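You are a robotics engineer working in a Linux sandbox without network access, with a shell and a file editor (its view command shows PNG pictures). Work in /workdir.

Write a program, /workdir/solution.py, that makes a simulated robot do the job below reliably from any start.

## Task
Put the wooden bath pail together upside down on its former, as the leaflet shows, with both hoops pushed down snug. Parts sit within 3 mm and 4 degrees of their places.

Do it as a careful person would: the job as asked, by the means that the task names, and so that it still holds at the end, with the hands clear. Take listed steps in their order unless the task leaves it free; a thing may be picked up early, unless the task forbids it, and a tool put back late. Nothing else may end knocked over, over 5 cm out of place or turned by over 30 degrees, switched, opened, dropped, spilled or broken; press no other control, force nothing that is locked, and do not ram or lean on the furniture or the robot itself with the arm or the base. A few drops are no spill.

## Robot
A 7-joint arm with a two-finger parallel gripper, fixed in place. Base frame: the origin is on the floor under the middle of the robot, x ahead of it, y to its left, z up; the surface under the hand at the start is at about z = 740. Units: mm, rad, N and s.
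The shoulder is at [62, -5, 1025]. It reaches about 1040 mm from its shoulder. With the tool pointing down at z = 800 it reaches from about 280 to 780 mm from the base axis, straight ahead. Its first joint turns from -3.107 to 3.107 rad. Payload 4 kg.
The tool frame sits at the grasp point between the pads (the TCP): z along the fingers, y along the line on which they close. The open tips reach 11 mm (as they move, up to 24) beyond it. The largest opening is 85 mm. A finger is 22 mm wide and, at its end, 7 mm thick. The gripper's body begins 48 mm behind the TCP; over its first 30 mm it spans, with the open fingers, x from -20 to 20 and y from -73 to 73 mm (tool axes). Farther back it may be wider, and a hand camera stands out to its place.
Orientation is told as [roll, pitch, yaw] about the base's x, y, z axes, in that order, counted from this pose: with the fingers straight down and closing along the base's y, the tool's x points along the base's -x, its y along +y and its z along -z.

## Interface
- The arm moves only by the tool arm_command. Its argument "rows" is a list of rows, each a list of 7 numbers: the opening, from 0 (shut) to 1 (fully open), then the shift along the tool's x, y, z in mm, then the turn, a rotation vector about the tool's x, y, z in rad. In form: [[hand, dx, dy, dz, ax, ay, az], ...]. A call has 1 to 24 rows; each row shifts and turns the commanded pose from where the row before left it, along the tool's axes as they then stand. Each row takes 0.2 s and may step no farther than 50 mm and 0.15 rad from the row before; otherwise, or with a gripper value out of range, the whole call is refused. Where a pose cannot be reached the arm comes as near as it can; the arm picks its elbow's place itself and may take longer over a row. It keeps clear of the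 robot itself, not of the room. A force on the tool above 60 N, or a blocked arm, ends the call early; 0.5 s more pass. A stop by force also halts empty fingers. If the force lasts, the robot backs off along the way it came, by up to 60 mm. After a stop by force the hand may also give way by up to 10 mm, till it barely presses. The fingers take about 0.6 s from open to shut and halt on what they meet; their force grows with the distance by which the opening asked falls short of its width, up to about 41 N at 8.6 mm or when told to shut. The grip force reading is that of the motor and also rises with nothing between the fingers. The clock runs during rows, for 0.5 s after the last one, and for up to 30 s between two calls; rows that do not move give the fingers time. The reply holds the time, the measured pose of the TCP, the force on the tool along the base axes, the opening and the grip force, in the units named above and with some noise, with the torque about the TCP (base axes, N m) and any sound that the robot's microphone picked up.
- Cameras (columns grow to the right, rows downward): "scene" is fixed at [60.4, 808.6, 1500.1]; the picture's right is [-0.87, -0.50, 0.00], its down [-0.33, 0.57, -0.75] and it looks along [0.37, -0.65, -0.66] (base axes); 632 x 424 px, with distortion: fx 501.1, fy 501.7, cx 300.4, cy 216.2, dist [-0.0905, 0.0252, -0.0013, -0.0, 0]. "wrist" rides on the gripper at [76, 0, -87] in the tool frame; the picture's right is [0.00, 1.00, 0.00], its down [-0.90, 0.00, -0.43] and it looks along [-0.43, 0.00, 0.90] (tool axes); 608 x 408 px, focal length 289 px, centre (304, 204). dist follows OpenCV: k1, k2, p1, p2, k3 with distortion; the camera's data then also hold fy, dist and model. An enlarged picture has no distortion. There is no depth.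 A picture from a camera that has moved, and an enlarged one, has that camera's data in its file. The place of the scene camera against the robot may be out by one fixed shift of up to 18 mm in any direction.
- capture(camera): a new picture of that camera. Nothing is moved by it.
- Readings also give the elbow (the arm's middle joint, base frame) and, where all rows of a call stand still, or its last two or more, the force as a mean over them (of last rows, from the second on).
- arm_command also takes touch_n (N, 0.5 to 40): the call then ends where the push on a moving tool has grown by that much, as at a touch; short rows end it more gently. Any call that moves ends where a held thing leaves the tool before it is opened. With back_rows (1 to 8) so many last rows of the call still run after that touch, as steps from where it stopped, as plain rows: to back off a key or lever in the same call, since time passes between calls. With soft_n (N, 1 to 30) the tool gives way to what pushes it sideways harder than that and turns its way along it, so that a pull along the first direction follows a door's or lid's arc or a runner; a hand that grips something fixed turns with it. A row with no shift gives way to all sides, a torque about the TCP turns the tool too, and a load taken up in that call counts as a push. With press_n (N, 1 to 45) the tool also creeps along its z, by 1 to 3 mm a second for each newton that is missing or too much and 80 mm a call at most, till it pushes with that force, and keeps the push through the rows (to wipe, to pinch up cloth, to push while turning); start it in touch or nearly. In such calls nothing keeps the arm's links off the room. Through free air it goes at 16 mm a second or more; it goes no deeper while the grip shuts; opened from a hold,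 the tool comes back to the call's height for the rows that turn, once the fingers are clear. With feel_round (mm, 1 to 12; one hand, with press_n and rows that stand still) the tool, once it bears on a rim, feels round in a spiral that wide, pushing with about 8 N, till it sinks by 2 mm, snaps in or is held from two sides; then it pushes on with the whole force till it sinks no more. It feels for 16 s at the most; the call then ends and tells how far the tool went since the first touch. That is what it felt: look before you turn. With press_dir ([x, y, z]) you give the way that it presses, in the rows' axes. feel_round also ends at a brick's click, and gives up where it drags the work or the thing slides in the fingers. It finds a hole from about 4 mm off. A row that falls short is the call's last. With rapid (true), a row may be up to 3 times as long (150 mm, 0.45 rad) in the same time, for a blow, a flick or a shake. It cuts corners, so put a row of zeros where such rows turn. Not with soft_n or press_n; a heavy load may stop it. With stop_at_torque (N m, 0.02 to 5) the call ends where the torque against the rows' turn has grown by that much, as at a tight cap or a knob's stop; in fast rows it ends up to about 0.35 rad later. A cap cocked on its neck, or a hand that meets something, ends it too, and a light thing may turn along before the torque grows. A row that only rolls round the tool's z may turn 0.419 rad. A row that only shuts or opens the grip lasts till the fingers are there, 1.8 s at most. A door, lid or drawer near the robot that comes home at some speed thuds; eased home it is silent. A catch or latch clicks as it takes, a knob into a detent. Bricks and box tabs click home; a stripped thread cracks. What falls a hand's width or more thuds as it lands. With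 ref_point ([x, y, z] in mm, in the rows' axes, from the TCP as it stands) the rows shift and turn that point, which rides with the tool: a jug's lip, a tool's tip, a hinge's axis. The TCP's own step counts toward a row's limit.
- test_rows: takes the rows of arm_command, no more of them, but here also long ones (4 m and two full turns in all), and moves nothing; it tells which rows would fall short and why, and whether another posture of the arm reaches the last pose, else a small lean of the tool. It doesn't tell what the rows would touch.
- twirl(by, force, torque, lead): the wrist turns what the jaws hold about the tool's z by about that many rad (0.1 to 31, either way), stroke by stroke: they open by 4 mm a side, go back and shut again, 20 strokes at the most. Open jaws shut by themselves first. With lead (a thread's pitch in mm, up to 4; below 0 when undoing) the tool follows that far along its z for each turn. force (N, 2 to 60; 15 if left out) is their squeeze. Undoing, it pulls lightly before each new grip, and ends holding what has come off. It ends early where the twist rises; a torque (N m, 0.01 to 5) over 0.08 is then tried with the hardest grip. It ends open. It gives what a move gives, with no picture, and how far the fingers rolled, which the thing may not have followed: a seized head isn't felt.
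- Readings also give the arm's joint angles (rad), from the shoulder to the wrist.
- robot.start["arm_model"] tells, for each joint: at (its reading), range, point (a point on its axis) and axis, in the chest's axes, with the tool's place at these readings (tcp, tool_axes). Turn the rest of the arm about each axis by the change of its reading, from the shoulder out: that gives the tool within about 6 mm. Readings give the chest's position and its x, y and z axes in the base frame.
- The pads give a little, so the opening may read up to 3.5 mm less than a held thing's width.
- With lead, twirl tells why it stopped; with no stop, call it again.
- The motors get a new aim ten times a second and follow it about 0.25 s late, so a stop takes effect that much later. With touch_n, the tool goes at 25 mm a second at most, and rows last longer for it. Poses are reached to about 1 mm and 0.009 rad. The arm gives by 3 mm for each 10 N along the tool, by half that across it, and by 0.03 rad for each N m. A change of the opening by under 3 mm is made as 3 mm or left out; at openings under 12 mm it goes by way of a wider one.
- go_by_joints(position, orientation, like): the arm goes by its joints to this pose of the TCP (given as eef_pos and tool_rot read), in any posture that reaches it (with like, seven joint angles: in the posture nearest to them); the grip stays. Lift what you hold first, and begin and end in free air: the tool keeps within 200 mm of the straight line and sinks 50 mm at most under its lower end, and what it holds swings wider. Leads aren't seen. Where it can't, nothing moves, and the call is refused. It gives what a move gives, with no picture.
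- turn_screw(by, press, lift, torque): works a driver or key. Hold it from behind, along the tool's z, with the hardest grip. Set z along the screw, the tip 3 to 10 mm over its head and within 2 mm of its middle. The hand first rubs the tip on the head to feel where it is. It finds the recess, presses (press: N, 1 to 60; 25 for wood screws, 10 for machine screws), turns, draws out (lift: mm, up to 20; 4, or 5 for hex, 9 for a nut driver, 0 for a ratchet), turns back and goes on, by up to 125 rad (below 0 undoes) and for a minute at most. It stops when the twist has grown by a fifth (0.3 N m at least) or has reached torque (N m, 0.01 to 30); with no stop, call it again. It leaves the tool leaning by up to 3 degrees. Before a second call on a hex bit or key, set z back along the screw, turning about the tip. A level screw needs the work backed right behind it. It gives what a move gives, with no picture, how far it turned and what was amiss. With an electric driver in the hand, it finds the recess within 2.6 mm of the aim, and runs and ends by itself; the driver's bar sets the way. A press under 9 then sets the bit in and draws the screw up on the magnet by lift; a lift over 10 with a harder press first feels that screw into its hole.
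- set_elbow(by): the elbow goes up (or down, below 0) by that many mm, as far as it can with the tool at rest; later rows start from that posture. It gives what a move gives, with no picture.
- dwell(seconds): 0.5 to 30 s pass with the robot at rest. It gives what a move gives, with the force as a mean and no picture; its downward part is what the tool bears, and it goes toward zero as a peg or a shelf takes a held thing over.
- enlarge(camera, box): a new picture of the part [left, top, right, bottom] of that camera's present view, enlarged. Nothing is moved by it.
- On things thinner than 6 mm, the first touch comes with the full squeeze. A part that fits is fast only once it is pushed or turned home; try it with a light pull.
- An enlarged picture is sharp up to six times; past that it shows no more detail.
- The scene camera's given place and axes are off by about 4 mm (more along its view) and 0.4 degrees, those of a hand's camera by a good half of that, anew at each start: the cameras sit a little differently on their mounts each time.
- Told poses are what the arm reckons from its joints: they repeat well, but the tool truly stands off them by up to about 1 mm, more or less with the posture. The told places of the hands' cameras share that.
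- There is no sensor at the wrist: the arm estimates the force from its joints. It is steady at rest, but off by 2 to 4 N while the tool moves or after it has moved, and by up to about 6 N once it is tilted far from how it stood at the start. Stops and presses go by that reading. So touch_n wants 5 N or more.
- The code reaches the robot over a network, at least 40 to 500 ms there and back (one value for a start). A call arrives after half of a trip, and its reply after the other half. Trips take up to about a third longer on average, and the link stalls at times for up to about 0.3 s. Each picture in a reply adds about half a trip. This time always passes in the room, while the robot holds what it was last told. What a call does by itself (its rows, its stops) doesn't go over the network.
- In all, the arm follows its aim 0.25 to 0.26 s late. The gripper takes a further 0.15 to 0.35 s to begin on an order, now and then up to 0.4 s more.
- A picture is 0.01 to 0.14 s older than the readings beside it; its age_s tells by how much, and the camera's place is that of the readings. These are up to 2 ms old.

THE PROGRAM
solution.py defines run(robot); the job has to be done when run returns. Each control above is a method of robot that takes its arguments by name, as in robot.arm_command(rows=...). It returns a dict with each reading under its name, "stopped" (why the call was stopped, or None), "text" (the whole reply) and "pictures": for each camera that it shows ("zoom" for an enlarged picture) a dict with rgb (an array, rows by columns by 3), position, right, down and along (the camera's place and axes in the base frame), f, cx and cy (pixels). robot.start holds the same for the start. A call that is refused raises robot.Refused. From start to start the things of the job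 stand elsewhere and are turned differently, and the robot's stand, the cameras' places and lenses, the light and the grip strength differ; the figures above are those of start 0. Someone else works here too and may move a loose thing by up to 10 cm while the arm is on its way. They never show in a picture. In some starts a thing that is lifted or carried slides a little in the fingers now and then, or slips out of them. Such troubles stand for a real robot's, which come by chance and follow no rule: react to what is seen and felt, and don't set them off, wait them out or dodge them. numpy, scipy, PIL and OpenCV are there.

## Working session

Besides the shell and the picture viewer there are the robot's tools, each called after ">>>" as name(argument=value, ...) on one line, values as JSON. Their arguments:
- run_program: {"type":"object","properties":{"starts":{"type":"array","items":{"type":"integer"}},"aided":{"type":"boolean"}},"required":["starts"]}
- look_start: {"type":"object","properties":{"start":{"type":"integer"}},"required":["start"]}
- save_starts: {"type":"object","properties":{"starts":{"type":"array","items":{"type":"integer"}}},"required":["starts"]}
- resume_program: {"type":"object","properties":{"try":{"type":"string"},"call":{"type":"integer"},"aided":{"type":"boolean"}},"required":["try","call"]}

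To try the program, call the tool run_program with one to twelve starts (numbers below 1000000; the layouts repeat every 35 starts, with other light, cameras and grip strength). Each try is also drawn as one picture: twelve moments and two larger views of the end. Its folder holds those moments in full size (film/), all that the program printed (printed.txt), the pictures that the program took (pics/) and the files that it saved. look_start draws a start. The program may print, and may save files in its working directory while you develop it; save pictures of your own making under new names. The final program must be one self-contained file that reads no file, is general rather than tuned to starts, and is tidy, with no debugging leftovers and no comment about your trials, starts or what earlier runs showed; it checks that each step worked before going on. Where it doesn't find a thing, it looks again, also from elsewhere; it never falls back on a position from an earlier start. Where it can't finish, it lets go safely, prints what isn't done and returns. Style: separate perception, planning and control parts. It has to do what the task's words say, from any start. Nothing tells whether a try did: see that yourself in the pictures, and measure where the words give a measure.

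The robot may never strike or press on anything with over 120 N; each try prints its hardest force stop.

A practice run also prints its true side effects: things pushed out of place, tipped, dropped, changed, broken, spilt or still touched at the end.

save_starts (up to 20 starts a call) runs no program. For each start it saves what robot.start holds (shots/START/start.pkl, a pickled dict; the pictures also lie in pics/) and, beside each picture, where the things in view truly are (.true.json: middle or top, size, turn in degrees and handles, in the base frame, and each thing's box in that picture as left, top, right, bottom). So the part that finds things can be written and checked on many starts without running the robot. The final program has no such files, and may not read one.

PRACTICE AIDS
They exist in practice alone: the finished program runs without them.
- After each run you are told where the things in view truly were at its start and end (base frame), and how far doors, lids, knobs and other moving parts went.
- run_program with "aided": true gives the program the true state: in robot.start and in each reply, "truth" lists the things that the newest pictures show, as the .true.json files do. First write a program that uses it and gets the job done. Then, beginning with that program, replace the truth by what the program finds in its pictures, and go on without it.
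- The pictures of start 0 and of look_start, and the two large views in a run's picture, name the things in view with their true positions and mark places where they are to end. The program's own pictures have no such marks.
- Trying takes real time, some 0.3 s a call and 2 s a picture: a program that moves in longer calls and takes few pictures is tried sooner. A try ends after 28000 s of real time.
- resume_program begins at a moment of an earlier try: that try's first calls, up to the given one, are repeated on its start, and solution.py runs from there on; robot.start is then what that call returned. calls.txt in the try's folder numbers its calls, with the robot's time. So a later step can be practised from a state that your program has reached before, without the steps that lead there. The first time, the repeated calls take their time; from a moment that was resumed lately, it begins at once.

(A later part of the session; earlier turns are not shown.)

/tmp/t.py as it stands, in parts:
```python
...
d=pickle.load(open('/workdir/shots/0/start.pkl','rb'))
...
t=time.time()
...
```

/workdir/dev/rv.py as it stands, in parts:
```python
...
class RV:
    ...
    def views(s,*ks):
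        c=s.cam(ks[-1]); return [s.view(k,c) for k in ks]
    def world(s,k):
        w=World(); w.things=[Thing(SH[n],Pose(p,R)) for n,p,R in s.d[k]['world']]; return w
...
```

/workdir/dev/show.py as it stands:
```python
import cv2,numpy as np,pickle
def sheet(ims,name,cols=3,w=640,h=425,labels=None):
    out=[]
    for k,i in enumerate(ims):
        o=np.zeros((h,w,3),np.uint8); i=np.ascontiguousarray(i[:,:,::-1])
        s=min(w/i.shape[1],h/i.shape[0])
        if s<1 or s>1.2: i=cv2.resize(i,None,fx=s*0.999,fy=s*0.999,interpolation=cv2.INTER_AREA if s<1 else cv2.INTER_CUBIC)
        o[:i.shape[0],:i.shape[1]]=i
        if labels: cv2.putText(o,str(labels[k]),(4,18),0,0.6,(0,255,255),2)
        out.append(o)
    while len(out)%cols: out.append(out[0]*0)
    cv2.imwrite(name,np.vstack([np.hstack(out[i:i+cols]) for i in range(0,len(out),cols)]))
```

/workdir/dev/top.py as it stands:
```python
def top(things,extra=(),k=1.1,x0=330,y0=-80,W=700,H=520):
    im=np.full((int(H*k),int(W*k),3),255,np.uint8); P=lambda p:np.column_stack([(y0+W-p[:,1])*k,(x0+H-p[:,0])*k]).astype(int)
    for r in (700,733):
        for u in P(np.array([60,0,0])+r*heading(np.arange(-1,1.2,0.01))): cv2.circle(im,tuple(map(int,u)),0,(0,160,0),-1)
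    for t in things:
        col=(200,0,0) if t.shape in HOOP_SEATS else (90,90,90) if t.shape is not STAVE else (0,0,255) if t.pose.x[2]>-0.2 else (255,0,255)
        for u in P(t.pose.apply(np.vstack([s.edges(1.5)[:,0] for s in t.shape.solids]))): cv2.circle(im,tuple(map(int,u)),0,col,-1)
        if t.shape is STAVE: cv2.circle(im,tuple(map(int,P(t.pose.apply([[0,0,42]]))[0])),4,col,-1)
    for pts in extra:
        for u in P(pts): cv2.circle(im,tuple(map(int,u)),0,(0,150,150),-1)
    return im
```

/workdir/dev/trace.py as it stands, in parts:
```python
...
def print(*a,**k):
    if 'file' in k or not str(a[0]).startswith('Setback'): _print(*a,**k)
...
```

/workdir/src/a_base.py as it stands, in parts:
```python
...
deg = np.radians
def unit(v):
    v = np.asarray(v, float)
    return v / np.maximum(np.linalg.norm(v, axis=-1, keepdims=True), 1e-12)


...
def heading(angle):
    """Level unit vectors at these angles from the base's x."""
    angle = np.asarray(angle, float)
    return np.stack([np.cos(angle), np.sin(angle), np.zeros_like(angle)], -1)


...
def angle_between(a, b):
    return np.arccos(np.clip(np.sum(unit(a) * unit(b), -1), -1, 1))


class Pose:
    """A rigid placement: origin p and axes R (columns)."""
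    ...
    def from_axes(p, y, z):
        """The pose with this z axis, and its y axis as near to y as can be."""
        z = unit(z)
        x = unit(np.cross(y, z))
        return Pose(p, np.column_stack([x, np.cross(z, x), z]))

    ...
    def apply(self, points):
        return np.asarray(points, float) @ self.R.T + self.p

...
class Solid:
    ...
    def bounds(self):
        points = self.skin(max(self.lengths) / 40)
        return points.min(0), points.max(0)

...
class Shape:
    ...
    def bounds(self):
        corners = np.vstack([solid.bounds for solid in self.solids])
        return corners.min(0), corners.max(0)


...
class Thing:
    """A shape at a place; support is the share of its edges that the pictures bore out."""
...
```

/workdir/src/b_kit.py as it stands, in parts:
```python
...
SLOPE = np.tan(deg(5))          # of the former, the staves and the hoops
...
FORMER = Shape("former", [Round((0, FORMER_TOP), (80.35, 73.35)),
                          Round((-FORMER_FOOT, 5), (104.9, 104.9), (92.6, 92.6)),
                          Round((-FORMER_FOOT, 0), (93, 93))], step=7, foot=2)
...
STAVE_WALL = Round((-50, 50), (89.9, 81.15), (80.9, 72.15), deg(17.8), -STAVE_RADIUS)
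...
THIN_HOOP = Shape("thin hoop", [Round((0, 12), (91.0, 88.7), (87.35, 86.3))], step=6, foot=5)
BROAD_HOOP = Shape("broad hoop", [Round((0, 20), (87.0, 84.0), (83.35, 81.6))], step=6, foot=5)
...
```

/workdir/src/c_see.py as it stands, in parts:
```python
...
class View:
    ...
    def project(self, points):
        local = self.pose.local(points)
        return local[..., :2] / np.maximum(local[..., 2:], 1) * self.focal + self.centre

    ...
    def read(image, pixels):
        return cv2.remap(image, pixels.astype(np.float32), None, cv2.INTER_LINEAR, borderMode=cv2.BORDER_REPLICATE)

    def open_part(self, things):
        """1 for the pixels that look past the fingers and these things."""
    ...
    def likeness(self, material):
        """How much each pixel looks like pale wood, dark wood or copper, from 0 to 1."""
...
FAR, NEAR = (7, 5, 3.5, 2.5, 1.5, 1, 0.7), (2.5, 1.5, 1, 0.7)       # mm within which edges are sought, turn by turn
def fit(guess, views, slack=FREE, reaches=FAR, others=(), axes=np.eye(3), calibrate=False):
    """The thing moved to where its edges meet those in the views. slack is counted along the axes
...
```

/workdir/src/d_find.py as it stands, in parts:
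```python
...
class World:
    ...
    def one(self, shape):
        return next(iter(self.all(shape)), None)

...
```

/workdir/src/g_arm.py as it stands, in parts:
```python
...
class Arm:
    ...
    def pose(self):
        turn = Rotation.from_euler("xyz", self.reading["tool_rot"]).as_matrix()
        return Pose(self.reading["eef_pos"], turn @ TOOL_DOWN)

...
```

```bash
cd /workdir && cat src/g_arm.py src/h_job.py; cat build.sh; cat dev/trace.py dev/resume.py
```

```text
# =============================================================================================
# Control
# =============================================================================================

ROW_TIME, ROWS_PER_CALL = 0.2, 24
FAST, CARRY, STEADY, SLOW = 240.0, 180.0, 110.0, 35.0     # mm/s


class Arm:
    """Moves the tool by poses in the base frame and keeps track of the commanded pose."""

    def __init__(self, robot):
        self.robot = robot
        self.reading = robot.start
        self.kin = Kinematics(robot.start)
        self.aim = self.pose
        self.opening = float(min(self.width, MAX_OPENING))

    @property
    def pose(self):
        turn = Rotation.from_euler("xyz", self.reading["tool_rot"]).as_matrix()
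        return Pose(self.reading["eef_pos"], turn @ TOOL_DOWN)

    width = property(lambda self: self.reading["grip_width"])
    force = property(lambda self: np.array(self.reading["contact_force"]))
    joints = property(lambda self: np.array(self.reading["joint angles"]))

    def send(self, poses, **options):
        """Runs one row to each pose. Returns why the motion stopped early, or None."""
        for first in range(0, len(poses), ROWS_PER_CALL):
            rows, aim = [], self.aim
            for pose in poses[first:first + ROWS_PER_CALL]:
                step = aim.inv() @ pose
                rows.append([self.opening / MAX_OPENING, *map(float, step.p), *map(float, rotvec(step.R))])
                aim = pose
            self.reading = self.robot.arm_command(rows=rows, **options)
            stopped = self.reading["stopped"]
            distance, angle = aim.gap(self.pose)
            if not stopped and (distance > 12 or angle > 0.08):
                stopped = "fell short"
            self.aim = self.pose if stopped else aim
            if stopped:
                return stopped
        return None

    def move(self, *legs, **options):
        """Runs legs one after another; each is a speed followed by the poses to go through."""
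        rows, start = [], self.aim
        for speed, *targets in legs:
            poses = [start, *targets]
            gaps = np.array([a.gap(b) for a, b in zip(poses, targets)])
            lengths = np.max(gaps / [ROW_TIME * speed, min(0.14, speed / 800)], 1) + 1e-6
            marks = np.r_[0, np.cumsum(lengths)]
            for mark in np.linspace(0, marks[-1], int(np.ceil(marks[-1])) + 1)[1:]:
                k = min(np.searchsorted(marks, mark), len(targets)) - 1
                rows.append(poses[k].towards(poses[k + 1], (mark - marks[k]) / lengths[k]))
            start = poses[-1]
        return self.send(rows, **options)

    def grip(self, opening, wait=3):
        """Sets the jaws' opening and gives them time. Returns why that was cut short, or None."""
        self.opening = float(np.clip(opening, 0, MAX_OPENING))
        return self.send([self.aim] * wait)

    def raise_elbow(self):
        """Brings the elbow back on top when it has wandered to one side."""
        if abs(self.joints[2]) > 0.7:
            try:
                self.reading = self.robot.set_elbow(by=150)
            except self.robot.Refused:
                return
            self.aim = self.pose

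    def go_by_joints(self, target, joints):
        orientation = Rotation.from_matrix(target.R @ TOOL_DOWN.T).as_euler("xyz")
        try:
            self.reading = self.robot.go_by_joints(
                position=target.p.tolist(), orientation=orientation.tolist(), like=joints.tolist())
        except self.robot.Refused:
            return "refused"
        self.aim = self.pose if self.reading["stopped"] else target
        return self.reading["stopped"]


class Setback(Exception):
    """A step did not go as it should."""


class Hand:
    """Travels clear of things, takes hold and lets go, and takes pictures with the wrist camera."""

    def __init__(self, robot, world):
        self.robot, self.world, self.arm = robot, world, Arm(robot)
        self.camera = Camera(robot.start["pictures"]["wrist"], self.arm.pose)
        self.load = None        # the held thing, in the tool's frame
        self.width = 0.0        # what the jaws read when they took it
        self.opening = 0.0      # the opening with which they went round it

    @property
    def body(self):
        points = hand_points(round(self.arm.opening if self.load is None else self.width))
        return points if self.load is None else np.vstack([points, self.load.pose.apply(self.load.shape.skin)])

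    @property
    def held(self):
        return self.load.at(self.arm.pose @ self.load.pose)

    def raised(self, tool):
        return self.arm.kin.raised(tool, self.body, CRUISE)

    def check(self, stopped):
        """Raises a setback if the load is gone or the motion stopped early."""
        if self.load is not None and (self.arm.width < self.width - 2.5 or "left the tool" in (stopped or "")):
            name, self.load = self.load.shape.name, None
            raise Setback(f"the {name} slipped out of the fingers")
        if stopped:
            raise Setback(stopped)

    def move(self, *legs, **options):
        self.check(self.arm.move(*legs, **options))

    def ease_to(self, goal):
        """Goes slowly to the goal and says whether it got there untouched. The force reading can jump
        as the arm sets off, so only a second stop counts."""
        for _ in range(2):
            stopped = self.arm.move((SLOW, goal), touch_n=13)
            self.check(stopped if stopped and "force" not in stopped else None)
            if not stopped or self.arm.pose.gap(goal)[0] < 1:
                return True
        return False

    def travel(self, way):
        """Goes up, over and down to the way's first pose, and comes to rest there."""
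        arm, body, goal = self.arm, self.body, way.poses[0]
        if arm.aim.apply(body)[:, 2].min() > CRUISE - 10:
            arm.raise_elbow()
        up, over = self.raised(arm.aim), self.raised(goal)
        ends, _ = arm.kin.solve(np.array([up.p, over.p]), np.array([up.R, over.R]), np.array([arm.joints, way.joints]))
        background = [Thing(BACKGROUND, former.pose) for former in self.world.all(FORMER)]
        for floor in CRUISE + np.array([0, 60, 130]):
            swing = arm.kin.swing(up, over, *ends, body[::6], floor)
            if clearance(body[::6], swing[2:-2:2], background) > 0:
                break
        speed = FAST if self.load is None else CARRY
        stopped = arm.move((speed, up), (speed, *swing[1:]), (speed, over), (speed, goal), (speed, goal))
        if stopped == "fell short" and arm.pose.apply(body)[:, 2].min() > CRUISE - 10:
            stopped = (arm.move((speed, arm.aim.shifted(60 * Z))) or arm.go_by_joints(over.shifted(60 * Z), ends[1])
                       or arm.move((speed, goal), (speed, goal)))
        self.check(stopped)

    def picture(self, points):
        """A view from where the hand is, enlarged to the points."""
        box = self.camera.box_around(points, self.arm.pose)
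        if box[2] - box[0] < 0.9 * self.camera.size[0]:
            picture = self.robot.enlarge(camera="wrist", box=box)["pictures"]["zoom"]
        else:
            picture = self.robot.capture(camera="wrist")["pictures"]["wrist"]
        return View(picture, self.camera, self.arm.width)

    def look(self, target, radius, distance, count, steep=deg(28)):
        """Views of the surroundings of the target from several sides."""
        target, views = np.array(target, float), []
        ring = np.vstack([target + radius * heading(deg(np.arange(0, 360, 30))) + up * Z for up in (-35, 35)])
        self.arm.opening = MAX_OPENING
        for farther in (0, 90, 180):
            for way in plan_looks(self.arm.kin, self.camera, self.arm.joints, self.world.obstacles(), target,
                                  distance + farther, count - len(views), steep):
                self.travel(way)
                views.append(self.picture(ring))
            if len(views) >= count:
                break
        if not views:
            raise Setback("there is no place to look from")
        return views

    def take(self, thing, grip, shift):
        """Goes in from the way's first pose, corrected by shift, and grips the thing."""
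        _, before, goal = [shift @ pose for pose in grip.way.poses]
        self.move((STEADY, before), (STEADY, before))
        if not self.ease_to(goal):
            raise Setback(f"the fingers met something on the way to the {thing.shape.name}")
        for opening in grip.closing:
            self.arm.grip(opening, 4)
        if abs(self.arm.width - grip.width) > 2.5:
            self.release(grip.opening, before)
            raise Setback(f"the jaws missed the {thing.shape.name}")
        self.world.forget(thing)
        self.load, self.width, self.opening = thing.at(grip.held), self.arm.width, grip.opening
        self.move((SLOW, goal.shifted(14 * Z)), (STEADY, self.raised(goal)))

    def release(self, opening, *back):
        """Opens the jaws, backs off through the poses and rises."""
        self.load = None
        self.arm.grip(opening, 4)
        self.move((2 * SLOW, *back), (STEADY, self.raised(back[-1])))


# =============================================================================================
# The job
# =============================================================================================

TABLE_MIDDLE, TABLE_HALF = np.array([580.0, 80.0]), np.array([280.0, 560.0])    # where things are sought
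MOST_STEPS = 110


def need(plan, what):
    if plan is None:
        raise Setback(f"there is no way to {what}")
    return plan


class Job:
    """Does the next step that is still open, as long as there is one."""

    def __init__(self, robot):
        self.world = World()
        self.hand = Hand(robot, self.world)
        self.arm, self.kin = self.hand.arm, self.hand.arm.kin
        self.calibrated = False
        self.snug = set()       # the hoops that have been pushed home
        self.fresh = []         # the staves that have just been seen from close by
        self.doubts = []        # places where things may no longer be as believed

    # Seeing

    def overview(self):
        spots = sorted([(560, 320, 750), (560, -170, 750)], key=lambda spot: abs(spot[1] - self.arm.pose.p[1]))
        return [view for spot in spots for view in self.hand.look(spot, 330, 480, 2, deg(16))]

    def survey(self):
        """Finds the former, the boards, the bottom and the hoops anywhere on the table."""
        world, views = self.world, self.overview()
        former = find_former(views, TABLE_MIDDLE, TABLE_HALF)
        close = self.hand.look(former.pose.apply(60 * Z), 112, 290, 4)
        former = fit(former, close, ON_TOP_ROUND, (9, *FAR, 0.7), calibrate=True)
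        if former.support < SURE_ROUND:
            raise Setback("the former is not found")
        world.put(former)
        for shape in (RACK, TRAY):
            world.put(find_board(shape, views, TABLE_MIDDLE, TABLE_HALF, world.things))
        for shape in (BOTTOM, THIN_HOOP, BROAD_HOOP):
            self.seek_round(shape, views, TABLE_MIDDLE, TABLE_HALF)
        self.calibrated = True

    def seek_round(self, shape, views, middle, half):
        """Notes the bottom or a hoop if the views show it."""
        world = self.world
        world.forget(world.one(shape))
        heights = [TABLE_Z + BOARD + PEDESTAL_HEIGHT] if shape is BOTTOM else []
        thing = find_round(shape, views, middle, half, heights + [TABLE_Z + BOARD / 2], world.things)
        return world.put(thing) if thing.support > 0.3 else None

    def locate(self, shape):
        """The bottom or a hoop, seen from close by; it is sought farther off if it is not where it was."""
        world = self.world
        for _ in range(2):
            thing = world.one(shape) or self.seek_round(shape, self.overview(), TABLE_MIDDLE, TABLE_HALF)
            if thing is None:
                break
            views = self.hand.look(thing.pose.p + 10 * Z, 115, 290, 3)
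            seen = polish(fit(thing, views, FREE_ROUND, FAR[1:], world.but(thing)), views, FREE_ROUND, world.but(thing))
            if seen.support > SURE_ROUND:
                return world.put(seen)
            world.forget(thing)
        raise Setback(f"the {shape.name} is not found")

    def review_staves(self, middle, radius, count=3, guesses=()):
        """Checks the staves about a place against new views and looks for those that are missing."""
        world = self.world
        views = self.hand.look((*middle[:2], 775), radius + 50, 230 + radius, count, deg(24))
        near = [stave for stave in world.all(STAVE) if np.linalg.norm((stave.pose.p - middle)[:2]) < radius]
        for stave in near:
            seen = polish(fit(stave, views, FREE, FAR[2:], world.but(stave)), views, FREE, world.but(stave), 2)
            if stave.pose.z[2] < 0.9:
                seen = best_of([seen] + [fit(flip, views, FREE, FAR[1:], world.but(stave)) for flip in stave_flips(seen)])
            world.forget(stave)
            if seen.support > SURE_STAVE and fits_in(seen, world.things):
                world.put(seen)
        world.things += find_staves(views, middle[:2], radius, STAVES - len(world.all(STAVE)), world.things, guesses)
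        self.fresh = [stave for stave in world.all(STAVE) if np.linalg.norm((stave.pose.p - middle)[:2]) < radius < 100]

    def confirm(self, thing):
        """From the hand's place over the thing: by how much it lies off where it was believed to be."""
        view = self.hand.picture(thing.pose.apply(thing.shape.skin))
        slack = (2, 2, 0.3, 0.02, 0.02, 0.04) if thing.shape is STAVE else (1, 1, 0.2, 0.003, 0.003, 1e-5)
        seen = fit(thing, [view], slack, FAR[2:], self.world.but(thing))
        distance, turn = seen.pose.gap(thing.pose)
        if seen.support < 0.35 or distance > 3.5 or turn > deg(5):
            self.doubts.append(thing.pose.p)
            raise Setback(f"the {thing.shape.name} is not where it was")
        return seen.pose @ thing.pose.inv()

    def check_load(self, *also):
        """Sees how the held thing sits in the fingers. Returns the view, which also shows these things."""
        hand, held = self.hand, self.hand.held
        view = hand.picture(np.vstack([thing.pose.apply(thing.shape.skin) for thing in (held, *also)]))
        seen = find_in_hand(held, view, self.world.things)
        hand.load = seen.at(view.tool.inv() @ seen.pose)
        return view

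    # Doing

    def pick(self, thing, grip):
        self.arm.opening = grip.opening
        self.hand.travel(grip.way)
        self.hand.take(thing, grip, self.confirm(thing))

    def carry(self, plan):
        """Brings the load to the second pose of the way that plan() gives, looking at it on the way."""
        self.hand.travel(plan())
        self.check_load()
        way = plan()
        self.hand.travel(way)
        self.hand.move((STEADY, way.poses[1]), (STEADY, way.poses[1]))
        return way

    def take_round(self, shape):
        thing = self.locate(shape)
        if shape is BOTTOM:
            self.world.put(Thing(PEDESTAL, Pose(thing.pose.p)))
        grips = bottom_grips(thing) if shape is BOTTOM else hoop_grips(thing)
        self.pick(thing, need(next(free_grips(self.kin, self.arm.joints, grips, self.world.obstacles(thing)), None),
                              f"take the {shape.name}"))

    def lay_bottom(self):
        world, hand = self.world, self.hand
        way = self.carry(lambda: need(first_free(self.kin, self.arm.joints, bottom_ways(world, hand.load.pose), hand_points(22),
                                                 world.obstacles(), 0.3), "lay the bottom down"))
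        hand.ease_to(way.goal)
        world.put(hand.held)
        hand.release(22, self.arm.aim.shifted(-35 * way.goal.z))
        self.locate(BOTTOM)

    def centre_bottom(self):
        world, hand = self.world, self.hand
        bottom = world.one(BOTTOM)
        way = need(first_free(self.kin, self.arm.joints, centring_ways(world, bottom), hand_points(40),
                                   world.obstacles(bottom), 1.0), "centre the bottom")
        self.arm.opening = 40
        hand.travel(way)
        hand.move((STEADY, way.poses[1]), (SLOW / 1.5, way.goal), (SLOW, way.goal))
        back = way.goal.towards(way.poses[1], 0.6)
        hand.move((SLOW, back), (STEADY, hand.raised(back)))
        world.put(bottom.at(bottom.pose.shifted(-world.off_centre(bottom))))
        self.locate(BOTTOM)

    def move_stave(self):
        """Puts one more stave on the former, or brings one into a pose from which that can be done."""
        world, hand = self.world, self.hand
        loose = [stave for stave in world.all(STAVE) if stave not in world.seated().values()]
        stave, plan = (plan_stave(self.kin, self.arm.joints, world, loose)
                       or need(plan_dragging(self.kin, self.arm.joints, world, loose), "take a stave"))
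        if stave.pose.z[2] < 0.995 and stave not in self.fresh:
            self.review_staves(stave.pose.p, 65)
        elif isinstance(plan, Way):
            self.drag(stave, plan)
        else:
            self.fresh = []
            self.pick(stave, plan)

    def drag(self, stave, way):
        over, near, touch, end = way.poses
        self.arm.opening = 12
        self.hand.travel(way)
        self.confirm(stave)
        self.hand.move((STEADY, near))
        self.hand.ease_to(touch.shifted(-1.5 * Z))
        self.arm.move((SLOW, self.arm.aim.shifted(end.p - touch.p)), press_n=8, press_dir=(-Z @ touch.R).tolist())
        self.arm.aim = self.arm.pose
        self.hand.move((STEADY, self.hand.raised(self.arm.aim)))
        self.world.put(stave.at(stave.pose.shifted(end.p - touch.p)), stave)
        self.review_staves(end.p, 85)

    def set_stave_down(self):
        world, hand = self.world, self.hand

        def plan():
            ways = (planner(self.kin, self.arm.joints, world, hand.load.pose, hand.opening, world.obstacles())
                    for planner in (plan_seating, plan_standing, plan_laying))
            return need(next(filter(None, ways), None), "set the stave down")

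        way = self.carry(plan)
        hand.move(*[(SLOW, pose) for pose in way.poses[1:-1]])
        if not hand.ease_to(way.goal) and self.arm.pose.gap(way.goal)[0] > 2.5:
            raise Setback("the stave met something on its way down")
        placed = hand.held
        if np.linalg.norm(world.off_centre(placed)) > 90:
            world.put(placed)
            hand.release(hand.opening, way.goal.shifted(-45 * way.goal.z))
            self.review_staves(placed.pose.p, 50)
            return
        placed = world.put(placed.at(placed.pose.shifted(Z * (50 - world.height(placed)))))
        hand.release(15, way.goal.shifted(-20 * way.goal.z))
        self.arm.opening = 45
        hand.move((STEADY, way.goal.shifted(75 * Z)), (STEADY, way.goal.shifted(75 * Z)))
        view = hand.picture(placed.pose.apply(STAVE.skin))
        placed = world.put(fit(placed, [view], (1.5, 1.5, 0.3, 0.015, 0.015, 0.03), NEAR, world.but(placed)), placed)
        if placed.support < 0.55 or placed not in world.seated().values():
            self.review_staves(placed.pose.p, 65)

    def find_more_staves(self):
        rack = self.world.one(RACK)
        guesses = [Thing(STAVE, rack.pose @ place) for place in RACK_PLACES]
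        self.review_staves(rack.pose.apply((-20, -50, 0)), 200, 4, guesses)
        if len(self.world.all(STAVE)) < STAVES:
            views = self.overview()
            self.world.things += find_staves(views, TABLE_MIDDLE, TABLE_HALF, STAVES - len(self.world.all(STAVE)), self.world.things)

    def lay_hoop(self):
        world, hand, shape = self.world, self.hand, self.hand.load.shape
        way = self.carry(lambda: need(first_free(self.kin, self.arm.joints, hoop_ways(world, hand.load.pose), hand_points(14),
                                                 world.obstacles(*world.all(STAVE)), 0.3), f"lay the {shape.name} on"))
        hand.ease_to(way.goal)
        hand.release(14, self.arm.aim.shifted(20 * Z))
        world.put(Thing(shape, world.on_former(0, 0, HOOP_SEATS[shape] + 3)))
        self.locate(shape)

    def push_hoop(self, shape):
        world, hand = self.world, self.hand
        hoop = world.one(shape)
        self.arm.opening = 0
        for angle in bearing(hoop.pose.z) + deg([180, 0, 90, 270]):
            way = need(first_free(self.kin, self.arm.joints, push_ways(world, hoop, angle, 12), hand_points(0),
                                       [thing for thing in world.obstacles() if thing.shape is BACKGROUND], -20), "push")
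            hand.travel(way)
            hand.move((STEADY, way.poses[1]), (SLOW, way.poses[2]))
            self.arm.move((SLOW / 2, way.goal), touch_n=15)
            hand.move((2 * SLOW, way.poses[1]), (STEADY, way.poses[0]))
        self.locate(shape)
        self.snug.add(shape)

    # Deciding

    def next_step(self):
        """What is still to do, and the action that goes towards it; None once the pail is done."""
        world = self.world
        if not self.calibrated:
            return "finding the parts", self.survey
        if self.hand.load is not None:
            shape = self.hand.load.shape
            return f"the {shape.name}", {BOTTOM: self.lay_bottom, STAVE: self.set_stave_down}.get(shape, self.lay_hoop)
        if self.doubts:
            place = self.doubts.pop()
            return "finding the parts", lambda: self.review_staves(place, 130)
        bottom = world.one(BOTTOM)
        if bottom is None or abs(world.height(bottom) - FORMER_TOP) > 4 or np.linalg.norm(world.off_centre(bottom)) > 60:
            return "the bottom", lambda: self.take_round(BOTTOM)
        if np.linalg.norm(world.off_centre(bottom)) > 1.2 and not world.seated():
            return "the bottom", self.centre_bottom
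        if len(world.seated()) < STAVES:
            return "the staves", self.move_stave if len(world.all(STAVE)) == STAVES else self.find_more_staves
        for shape in HOOP_SEATS:
            hoop = world.one(shape)
            if hoop is None or np.linalg.norm(world.off_centre(hoop)) > 8:
                return f"the {shape.name}", lambda: self.take_round(shape)
            if shape not in self.snug:
                return f"the {shape.name}", lambda: self.push_hoop(shape)
        return None

    def recover(self):
        arm = self.arm
        self.doubts.append(arm.aim.p)
        back = arm.aim if self.hand.load else arm.aim.shifted(-20 * arm.aim.z)
        arm.move((2 * SLOW, back), (STEADY, self.hand.raised(back)))

    def run(self):
        setbacks = 0
        for _ in range(MOST_STEPS):
            step = self.next_step()
            if step is None or setbacks > 6:
                break
            try:
                step[1]()
            except Setback as setback:
                print(f"Setback with {step[0]}: {setback}")
                setbacks += 1
                self.recover()
        self.arm.move((STEADY, self.arm.aim.shifted(40 * Z)))
        print("The pail is together." if step is None else f"Not done: {step[0]} and what comes after.")


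def run(robot):
    Job(robot).run()
#!/bin/bash
cd /workdir; cat src/*.py "$@" > solution.py


# ---- development trace
import pickle as _pk, time as _tm, traceback as _tb
_LOG=open('trace.txt','w'); _J=[None]; _TR=[[]]; _VIEWS=[]
np.set_printoptions(suppress=True,precision=1,linewidth=200)
def _log(*a):
    j=_J[0]; print(f"{j.arm.reading['t']:.0f}" if j else '',*a,file=_LOG,flush=True)
def _d(t):
    if t is None: return 'None'
    s=f"{t.shape.name}{t.pose.p} t{np.degrees(angle_between(t.pose.z,Z)):.1f} s{t.support:.2f}"
    if t.shape is STAVE: s+=f" y{np.degrees(bearing(t.pose.x)):.0f}"+(' up' if t.pose.x[2]>0.3 else ' hollow' if t.pose.x[2]<-0.3 else '')
    key={'stave':'pail stave','thin hoop':'thin','broad hoop':'broad','bottom':'bottom','former':'former'}.get(t.shape.name)
    c=t.pose.apply([0,0,{'thin hoop':6,'broad hoop':10,'bottom':5,'former':31}.get(t.shape.name,0)])
    T=[x for x in _TR[0] if key and key in x['name']]
    if T:
        x=min(T,key=lambda x:np.linalg.norm(c-x['centre'])); s+=f" |e{c-x['centre']} t{x['tilt']} y{x['yaw']:.0f}"
    return s
class _Robot:
    def __init__(s,r): s._r=r; s.start=r.start; s.Refused=r.Refused; s.n=0
    def __getattr__(s,k):
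        f=getattr(s._r,k)
        def g(**kw):
            r=f(**kw); s.n+=1
            if r.get('truth') and r.get('pictures'): _TR[0]=r['truth']
            if r.get('stopped'): _log('  STOP',s.n,k,r['stopped'][:70],r['eef_pos'],r['contact_force'],r['grip_width'])
            if k in('set_elbow','go_by_joints'): _log('  ',k,_J[0].arm.joints.round(2).tolist(),'->',r['joint angles'])
            return r
        return g
def _wrap(cls,name,after=None,before=None):
    f=getattr(cls,name) if cls else globals()[name]
    def g(*a,**k):
        if before: before(*a,**k)
        r=f(*a,**k)
        if after: after(r,*a,**k)
        return r
    if cls: setattr(cls,name,g)
    else: globals()[name]=g
_steps=[n for n in ('survey','lay_bottom','take_round','set_stave_down','drag','centre_bottom','move_stave','find_more_staves','lay_hoop','push_hoop','recover','review_staves','shove') if hasattr(Job,n)]
for _n in _steps: _wrap(Job,_n,before=lambda j,*a,_n=_n,**k:_log('==',_n,'call',j.hand.robot.n,'pic',len(_VIEWS),f'cpu{_tm.process_time():.0f}'))
_wrap(World,'put',after=lambda r,*a,**k:_log('  put',_d(r)))
_wrap(None,'find_staves',after=lambda r,*a,**k:[_log('  found',_d(t)) for t in r])
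_wrap(None,'find_in_hand',after=lambda r,h,v,o:_log('  inhand',_d(r),'d',v.tool.R.T@(r.pose.p-h.pose.p),np.degrees(v.tool.R.T@rotvec(r.pose.R@h.pose.R.T))))
_wrap(Job,'confirm',after=lambda r,j,t:_log('  confirm',_d(t.at(r@t.pose)),'d',(r@t.pose).p-t.pose.p))
_wrap(Hand,'take',before=lambda h,t,g,*a:_log('  take',f'open{g.opening} w{g.width:.1f} cost{g.way.cost:.1f} z',(100*g.way.goal.z).round(),'at',g.held.inv().p),after=lambda r,h,*a:_log('  holding',h.width,h.arm.width))
_wrap(Setback,'__init__',before=lambda s,m:_log('  SETBACK',m))
_print=print
def print(*a,**k):
    if 'file' in k or not str(a[0]).startswith('Setback'): _print(*a,**k)
_wrap(Hand,'picture',after=lambda v,h,p:_VIEWS.append(dict(rgb=cv2.imencode('.png',v.colour.astype(np.uint8))[1],told=(v.told.p,v.told.R),f=v.focal,c=v.centre,w=h.arm.width,truth=_TR[0],
    cam=(h.camera.told.p,h.camera.told.R,h.camera.error.p,h.camera.error.R),load=h.load and (h.load.shape.name,h.load.pose.p,h.load.pose.R),
    world=[(t.shape.name,t.pose.p,t.pose.R) for t in h.world.things],q=h.arm.joints)))
def run(robot):
    j=Job(_Robot(robot)); _J[0]=j
    try: j.run()
    except Exception: _log(_tb.format_exc()); print(_tb.format_exc()[-600:])
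    _pk.dump(_VIEWS,open('views.pkl','wb')); print('t',round(j.arm.reading['t']),'calls',j.hand.robot.n,'pics',len(_VIEWS),'cpu',round(_tm.process_time()))

# ---- hot start from an earlier try (dev only)
import glob as _gl
_SH={x.name:x for x in (FORMER,RACK,TRAY,THIN_HOOP,BROAD_HOOP,BOTTOM,STAVE,PEDESTAL)}
def _hot(robot,candidates):
    now=robot.start
    for name,pic,t in candidates:
        if abs(now['t']-t)<1.5: break
    st=_pk.load(open(f"/workdir/shots/{int(name.split('start')[1])%35}/start.pkl",'rb'))
    r=_Robot(robot); r.start=st; j=Job(r); _J[0]=j; a=j.arm; a.reading=now; a.aim=a.pose; a.opening=float(min(a.width,85))
    e=_pk.load(open(f'/workdir/runs/{name}/views.pkl','rb'))[pic]
    j.hand.camera.told=Pose(*e['cam'][:2]); j.hand.camera.error=Pose(*e['cam'][2:])
    import json; j.hand.camera.focal=json.load(open(f'/workdir/runs/{name}/pics/000_wrist.json')).get('f',289.4)
    j.world.things=[Thing(_SH[n],Pose(p,R),0.7) for n,p,R in e['world']]; j.calibrated=True
    return j
def _truth(tag):
    T=_TR[0]; f=[x for x in T if 'former' in x['name']]
    print(tag,[(x['name'][:5],x['centre'][2],x['tilt'],x['foot_top_z']) for x in T if 'copper' in x['name'] and x['centre'][2]>765],
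          'r',np.mean([np.hypot(*(np.array(x['centre'])-f[0]['centre'])[:2]) for x in T if 'pail stave' in x['name']]).round(2) if f else None)
```

View /workdir/start0/pics/000_scene.png

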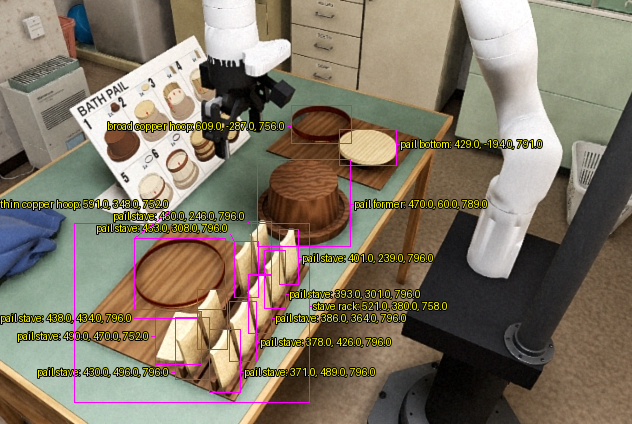

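```bash
cd /workdir && cat dev/rv.py; ls runs | tail -8; cat dev/e8.py | head -60; head -c 1500 runs/019_start14/printed.txt; tail -5 runs/017_start12/calls.txt | cut -c1-300
```

```text
exec(open('/workdir/dev/ds.py').read()); exec(open('/workdir/dev/top.py').read())
SH={x.name:x for x in (FORMER,RACK,TRAY,THIN_HOOP,BROAD_HOOP,BOTTOM,STAVE,PEDESTAL)}
st=pickle.load(open('/workdir/shots/0/start.pkl','rb')); kin=Kinematics(st)
class RV:
    def __init__(s,run):
        s.dir=sorted(glob.glob(f'/workdir/runs/*{run}'))[-1]; s.d=pickle.load(open(s.dir+'/views.pkl','rb'))
    def cam(s,k):
        c=Camera.__new__(Camera); e=s.d[k]['cam']; c.told=Pose(*e[:2]); c.error=Pose(*e[2:]); c.focal=289.4; c.centre=np.array([304,204]); c.size=np.array([608,408]); return c
    def view(s,k,cam=None):
        e=s.d[k]; P=Pose(*e['told'])
        return View(dict(rgb=cv2.imdecode(e['rgb'],1),f=e['f'],cx=e['c'][0]+.5,cy=e['c'][1]+.5,position=P.p,down=P.y,along=P.z),cam or s.cam(k),e['w'])
    def views(s,*ks):
        c=s.cam(ks[-1]); return [s.view(k,c) for k in ks]
    def world(s,k):
        w=World(); w.things=[Thing(SH[n],Pose(p,R)) for n,p,R in s.d[k]['world']]; return w
    def load(s,k):
        l=s.d[k]['load']; return l and Thing(SH[l[0]],Pose(*l[1:]))
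    def show(s,ks,cols=3,w=500,over=True):
        ims=[]
        for k in ks:
            v=s.view(k); T=[t for t in s.world(k).things if t.shape not in (RACK,TRAY,PEDESTAL)]; l=s.load(k)
            ims.append(draw(v,(T+([l.at(v.tool@l.pose)] if l else [])) if over else [],1,s.world(k).all(RACK),crop=False))
        sheet(ims,'/workdir/v/a.png',cols,w,w*2//3,list(ks))
if __name__=='__main__' and len(sys.argv)>2 and sys.argv[0].endswith('rv.py'):
    RV(sys.argv[1]).show(eval(sys.argv[2]),*map(int,sys.argv[3:]))
018_start21
018_start32
018_start33
018_start5
018_start7
018_start9
019_start14
020_start14

_TILT={THIN_HOOP:%s,BROAD_HOOP:%s}; _TIP={THIN_HOOP:5,BROAD_HOOP:12}
def hoop_grips(hoop):
    wall, grips = hoop.shape.solids[0], []
    for angle, slant, side in product(deg(np.arange(0, 360, 15)), (5, 0, -5), (1, -1)):
        out = heading(angle); k=_TIP[hoop.shape]
        tip = out * ((wall.outer[0] + wall.inner[0]) / 2-SLOPE*k) + Z * k
        down = (out * SLOPE - Z)
        hold = Pose.from_axes(tip - down * tip_reach(3), side * out, down)
        tool = hoop.pose @ hold.turned(np.cross(Z, out) * deg(5 - slant), tip + 3 * Z)
        way = Way([tool.shifted(-85 * tool.z), tool.shifted(-26 * tool.z), tool], (5 - slant) / 4 )
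        grips.append(Grip(way, 22, 3.5, hold.inv(), 1.2))
    return grips
def hoop_ways(world, held):
    shape=_J[0].hand.load.shape
    tips = held.local([(x, y, tip_reach(14)) for x in (-11, 11) for y in (-14, 14)])
    near=unit(tips.mean(0)*[1,1,0]); ways=[]
    tilt=Pose().turned(np.cross(near,Z)*deg(_TILT[shape]),Z*shape.bounds[1][2]/2)
    for angle in deg(np.arange(0, 360, 10)):
        tool = world.on_former(0, angle, 100 + 1.3 - tilt.apply(tips)[:, 2].min()) @ tilt @ held.inv()
        ways.append(Way([tool.shifted(70 * Z), tool.shifted(10 * Z), tool]))
    return ways
def run(robot):
    j=_hot(robot,[('017_start12',53,381),('017_start14',53,428)]); w,h,arm=j.world,j.hand,j.arm
    try:
      for shape in HOOP_SEATS:
        j.take_round(shape)
        way = j.carry(lambda: need(first_free(j.kin, arm.joints, hoop_ways(w, h.load.pose), hand_points(14), w.obstacles(*w.all(STAVE)), 0.3), "lay"))
        h.ease_to(way.goal); h.picture(h.held.pose.apply(shape.skin)); _truth('held')
        h.release(14, arm.aim.shifted(20 * Z))
        for it in range(2):
            h.look(w.on_former(0,0,50).p,100,260,2 if it==0 else 1,deg(50)); _truth('landed' if it==0 else 'pushed')
            t=[x for x in _TR[0] if x['name'].startswith(shape.name[:4])][0]
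            if it==0:
                up=Z
                if t['tilt']>0: up=unit(Z-np.tan(deg(t['tilt']))*unit((way.goal.p-w.one(FORMER).pose.p)*[1,1,0]))
            hoop=Thing(shape,Pose.from_axes(np.r_[w.one(FORMER).pose.p[:2],t['centre'][2]-shape.bounds[1][2]/2],Y,up if it==0 else Z)); w.put(hoop)
            if it==1: break
            arm.opening=0; a0=bearing(way.goal.p-w.one(FORMER).pose.p)
            for angle in ([a0] if it==0 else [a0+np.pi,a0+np.pi/2,a0-np.pi/2]):
                top=hoop.pose.apply(shape.bounds[1][2]*Z+86*hoop.pose.R.T@heading(angle))[2]-758
                travel=top-({THIN_HOOP:34,BROAD_HOOP:86}[shape]-1.5)
                if it: travel=max(travel,1.5)
                pw=need(first_free(j.kin,arm.joints,push_ways(w,hoop,angle,travel),hand_points(0),[x for x in w.obstacles() if x.shape is BACKGROUND],-20),'push')
                h.travel(pw); h.move((STEADY,pw.poses[1]),(SLOW,pw.poses[2])); arm.move((SLOW/2,pw.goal),(SLOW,pw.goal),(SLOW,pw.goal))
                print(' push',round(travel,1),'short',(arm.pose.p-pw.goal.p).round(1),arm.force)
                h.move((2*SLOW,pw.poses[1]),(STEADY,pw.poses[0]))
    except Exception: print(_tb.format_exc()[-700:])
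    _pk.dump(_VIEWS,open('views.pkl','wb'))
held [('thin ', 850.0, 10, [827.0, 874.0])] r 79.39
landed [('thin ', 782.0, 1, [774.0, 789.0])] r 78.68
 push -2.5 short [ 0.4 -0.2 -0.5] [ 1.  -0.2 -0.1]
pushed [('thin ', 782.0, 1, [774.0, 789.0])] r 78.68
 push 1.5 short [0.4 0.4 0.8] [ 0.3  0.2 -0.2]
 push 1.5 short [ 0.1  0.3 -0.2] [ 2.8 -0.6  0.3]
 push 1.5 short [ 1.1 -0.6 -0. ] [ 0.4  1.6 -0.1]
pushed [('thin ', 781.0, 0, [775.0, 787.0])] r 78.68
held [('thin ', 781.0, 0, [775.0, 787.0]), ('broad', 856.0, 1, [843.0, 869.0])] r 78.68
landed [('thin ', 781.0, 0, [775.0, 787.0]), ('broad', 830.0, 0, [819.0, 840.0])] r 78.6
 push -2.5 short [ 1.4  0.4 -1.5] [ 1.8  1.1 -0.7]
pushed [('thin ', 781.0, 0, [775.0, 787.0]), ('broad', 830.0, 0, [819.0, 840.0])] r 78.6
 push 1.5 short [0.9 0.1 0.8] [2.3 2.6 1.9]
 push 1.5 short [1.4 1.2 0.8] [-0.4  0.4  4.7]
 push 1.5 short [1.  0.5 0.4] [0.8 0.6 1.9]
pushed [('thin ', 781.0, 0, [775.0, 787.0]), ('broad', 829.0, 0, [819.0, 840.0])] r 78.68
322 556.4 s arm_command
323 556.5 s enlarge
324 561.9 s arm_command
325 562.0 s enlarge
326 563.1 s arm_command
```

```bash
cd /workdir && cat dev/ds.py | head -30; cat > dev/t9.py <<'EOF'
import sys
exec(open('/workdir/dev/rv.py').read().split("if __name__")[0])
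def find_on_pail(shape, views, former, heights):
    """A hoop round the staves with its foot between these heights, from the band that it makes in side views."""
    wall, step = shape.solids[0], 0.25
    around, z = heading(deg(np.arange(0, 360, 10))), np.arange(-20, 140, step)
    grid = former.pose.p + around[:, None] * (STAVE_WALL.outer[0] + 1.6 - SLOPE * z)[:, None] + z[:, None] * Z
    copper, weight = np.zeros((2, *grid.shape[:2]))
    for view in views:
        facing = np.clip(np.sum(unit(view.pose.p - grid) * around[:, None], -1) - 0.3, 0, 1)
        facing *= view.read(view.open_part(()), view.project(grid))
        copper += facing * view.read(view.likeness("copper"), view.project(grid))
        weight += facing
    sums = np.cumsum(copper, 1)
    best = None
    feet=np.arange(*heights, 0.5)
    for tilt in product(np.arange(-0.12, 0.121, 0.01), repeat=2):
        foot = feet[:, None] - 88 * around[:, :2] @ tilt
        at = lambda h: sums[np.arange(36), np.clip(((foot + h - z[0]) / step).astype(int), 0, len(z) - 1)]
        h=wall.z[1]+1.2
        score = (2 * at(h) - 2 * at(0) - at(h + 4) + at(-4) -(at(h-4)-at(4))).sum(1)
        if best is None or score.max() > best[0]:
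            best = score.max(), feet[score.argmax()], tilt
    s, foot, tilt = best
    return Thing(shape, Pose.from_axes(former.pose.p + foot * Z, Y, (*tilt, 1)), s * step / 8 / weight[:, 280].sum()),copper/(weight+.05)
ims=[]
for run in ('019_start14','020_start14'):
    r=RV(run)
    for k,e in enumerate(r.d):
        v=r.view(k); print(k, round(np.degrees(angle_between(v.pose.z,-Z))), v.pose.p.round(), [(x['name'][:5],x['centre'][2],x['tilt']) for x in e['truth'] if 'copper' in x['name'] and x['centre'][2]>765])
EOF
python3 dev/t9.py
```

```text
import sys,glob,pickle,time; sys.path.insert(0,'/workdir/dev')
from show import *
exec(''.join(open(f).read() for f in sorted(glob.glob('/workdir/src/*.py'))))
np.set_printoptions(suppress=True,linewidth=170,precision=2)
def raw(start,name='d1.pkl'):
    d=pickle.load(open(sorted(glob.glob(f'/workdir/runs/*_start{start}/{name}'))[-1],'rb'))
    for v in d['views']: v['pic']['rgb']=cv2.imdecode(v['pic']['rgb'],1)
    return d
STARTS=[3,5,9,25,10,18,20,21,26,27,29,33,15,19]
class DS:
    def __init__(s,start,name='d1.pkl'):
        d=raw(start,name); s.truth=d['truth']; v0=d['views'][0]
        s.cam=Camera(dict(v0['pic'],f=289.4,cx=304,cy=204),Pose(v0['p'],v0['R'])); s.cam.told=Pose(*d['told'])
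        s.views=[]
        for v in d['views']:
            w=View(v['pic'],s.cam,v['w']); w.tag=v['tag']; s.views.append(w)
    def V(s,*tags): return [v for v in s.views if v.tag in tags]
    def T(s,n): return [t for t in s.truth if n in t['name']]
    def C(s,n): return np.array(s.T(n)[0]['centre'],float)
def draw(view,things,k=2,others=(),crop=True,pad=30):
    im=cv2.resize(view.colour.astype(np.uint8),None,fx=k,fy=k,interpolation=cv2.INTER_CUBIC); U=[]
    for t in things:
        seen=view.visible_edges(t,[o for o in list(things)+list(others) if o is not t])
        u=(view.project(t.pose.apply(t.shape.edges[seen,0]))+0.5)*k-0.5; U.append(u)
        for p in u: cv2.circle(im,(int(round(p[0]*8)),int(round(p[1]*8))),10,(0,0,255),-1,cv2.LINE_AA,3)
    U=np.vstack(U) if U else []
    if crop and len(U):
        a=np.maximum(U.min(0)-pad,0).astype(int); b=(U.max(0)+pad).astype(int); im=im[a[1]:b[1],a[0]:b[0]]
    return im
def setup(s):
0 16 [ 545.  389. 1037.] []
1 29 [ 721.  354. 1010.] []
2 34 [ 536.  541. 1013.] []
3 26 [553. 515. 946.] []
4 29 [ 608.  134. 1041.] [('thin ', 920.0, 10)]
5 29 [610. 117. 972.] [('thin ', 850.0, 10)]
6 32 [ 625.  110. 1045.] [('thin ', 782.0, 1)]
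7 57 [319. 114. 977.] [('thin ', 782.0, 1)]
8 57 [519. 311. 976.] [('thin ', 782.0, 1)]
9 32 [ 611.  165. 1045.] [('thin ', 782.0, 1)]
10 7 [ 521.  113. 1068.] [('thin ', 781.0, 0)]
11 34 [ 584. -132. 1013.] [('thin ', 781.0, 0)]
12 15 [ 682. -314. 1037.] [('thin ', 781.0, 0)]
13 34 [ 764. -184. 1014.] [('thin ', 781.0, 0)]
14 26 [ 745. -230.  956.] [('thin ', 781.0, 0)]
15 26 [ 621.  120. 1042.] [('thin ', 781.0, 0), ('broad', 927.0, 1)]
16 27 [604. 170. 972.] [('thin ', 781.0, 0), ('broad', 856.0, 1)]
17 32 [ 625.  111. 1045.] [('thin ', 781.0, 0), ('broad', 830.0, 0)]
18 57 [320. 115. 976.] [('thin ', 781.0, 0), ('broad', 830.0, 0)]
19 57 [520. 310. 976.] [('thin ', 781.0, 0), ('broad', 830.0, 0)]
20 32 [ 573.  205. 1044.] [('thin ', 781.0, 0), ('broad', 830.0, 0)]
21 7 [ 521.  112. 1067.] [('thin ', 781.0, 0), ('broad', 829.0, 0)]
0 16 [ 544.  389. 1037.] []
1 29 [ 721.  354. 1011.] []
2 34 [ 536.  541. 1013.] []
3 26 [553. 515. 946.] []
4 32 [ 453.  171. 1040.] [('thin ', 914.0, 15)]
5 32 [453. 171. 969.] [('thin ', 843.0, 15)]
6 32 [ 466.  207. 1044.] [('thin ', 781.0, 1)]
7 57 [615. -60. 977.] [('thin ', 781.0, 1)]
8 31 [ 518.  220. 1044.] [('thin ', 781.0, 1)]
9 34 [ 716. -135. 1013.] [('thin ', 781.0, 1)]
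10 34 [ 646. -386. 1014.] [('thin ', 781.0, 1)]
11 34 [ 514. -248. 1013.] [('thin ', 781.0, 1)]
12 26 [ 551. -229.  955.] [('thin ', 781.0, 1)]
13 27 [ 439.   52. 1042.] [('thin ', 781.0, 1), ('broad', 920.0, 5)]
14 27 [440.  51. 971.] [('thin ', 781.0, 1), ('broad', 850.0, 5)]
15 32 [ 462.   20. 1044.] [('thin ', 781.0, 1), ('broad', 829.0, 1)]
16 57 [617. 283. 975.] [('thin ', 781.0, 1), ('broad', 829.0, 1)]
17 32 [ 409.  114. 1045.] [('thin ', 781.0, 1), ('broad', 830.0, 0)]
```

```bash
cd /workdir && python3 - <<'EOF'
src=open('/workdir/dev/t9.py').read().split("ims=[]")[0]
exec(src)
ims=[]
for run,ks,shape,hs in (('019_start14',(6,7,8),THIN_HOOP,(8,50)),('019_start14',(17,18,19),THIN_HOOP,(8,50)),('019_start14',(17,18,19),BROAD_HOOP,(50,95)),('020_start14',(6,7),THIN_HOOP,(8,50)),('020_start14',(15,16),BROAD_HOOP,(50,95))):
    r=RV(run); V=r.views(*ks); w=r.world(ks[-1]); t0=time.time()
    h,m=find_on_pail(shape,V,w.one(FORMER),hs)
    oth=[t for t in w.things if t.shape is not shape]
    f=fit(h,V,(0.5,0.5,3,0.03,0.03,1e-5),NEAR,oth)
    c=lambda t:(t.pose.apply(Z*shape.bounds[1][2]/2)[2].round(1),np.degrees(angle_between(t.pose.z,Z)).round(1),round(t.support,2))
    print(run,shape.name,c(h),c(f),[(x['name'][:5],x['centre'][2],x['tilt']) for x in r.d[ks[-1]]['truth'] if 'copper' in x['name'] and x['centre'][2]>765],round(time.time()-t0,2))
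    ims.append(cv2.resize((m.T[::-1]*255).astype(np.uint8),(216,640),interpolation=cv2.INTER_NEAREST))
cv2.imwrite('/workdir/v/a.png',np.hstack(ims))
EOF
```

```text
019_start14 thin hoop (np.float64(783.0), np.float64(1.3), np.float64(0.52)) (np.float64(782.4), np.float64(1.7), 0.53) [('thin ', 782.0, 1)] 0.15
019_start14 thin hoop (np.float64(783.5), np.float64(0.8), np.float64(0.51)) (np.float64(783.8), np.float64(2.1), 0.56) [('thin ', 781.0, 0), ('broad', 830.0, 0)] 0.14
019_start14 broad hoop (np.float64(831.5), np.float64(0.8), np.float64(1.0)) (np.float64(831.5), np.float64(1.5), 0.57) [('thin ', 781.0, 0), ('broad', 830.0, 0)] 0.14
020_start14 thin hoop (np.float64(790.0), np.float64(4.9), np.float64(0.6)) (np.float64(787.2), np.float64(4.1), 0.52) [('thin ', 781.0, 1)] 0.14
020_start14 broad hoop (np.float64(834.5), np.float64(2.6), np.float64(1.1)) (np.float64(833.7), np.float64(2.5), 0.61) [('thin ', 781.0, 1), ('broad', 829.0, 1)] 0.13
```

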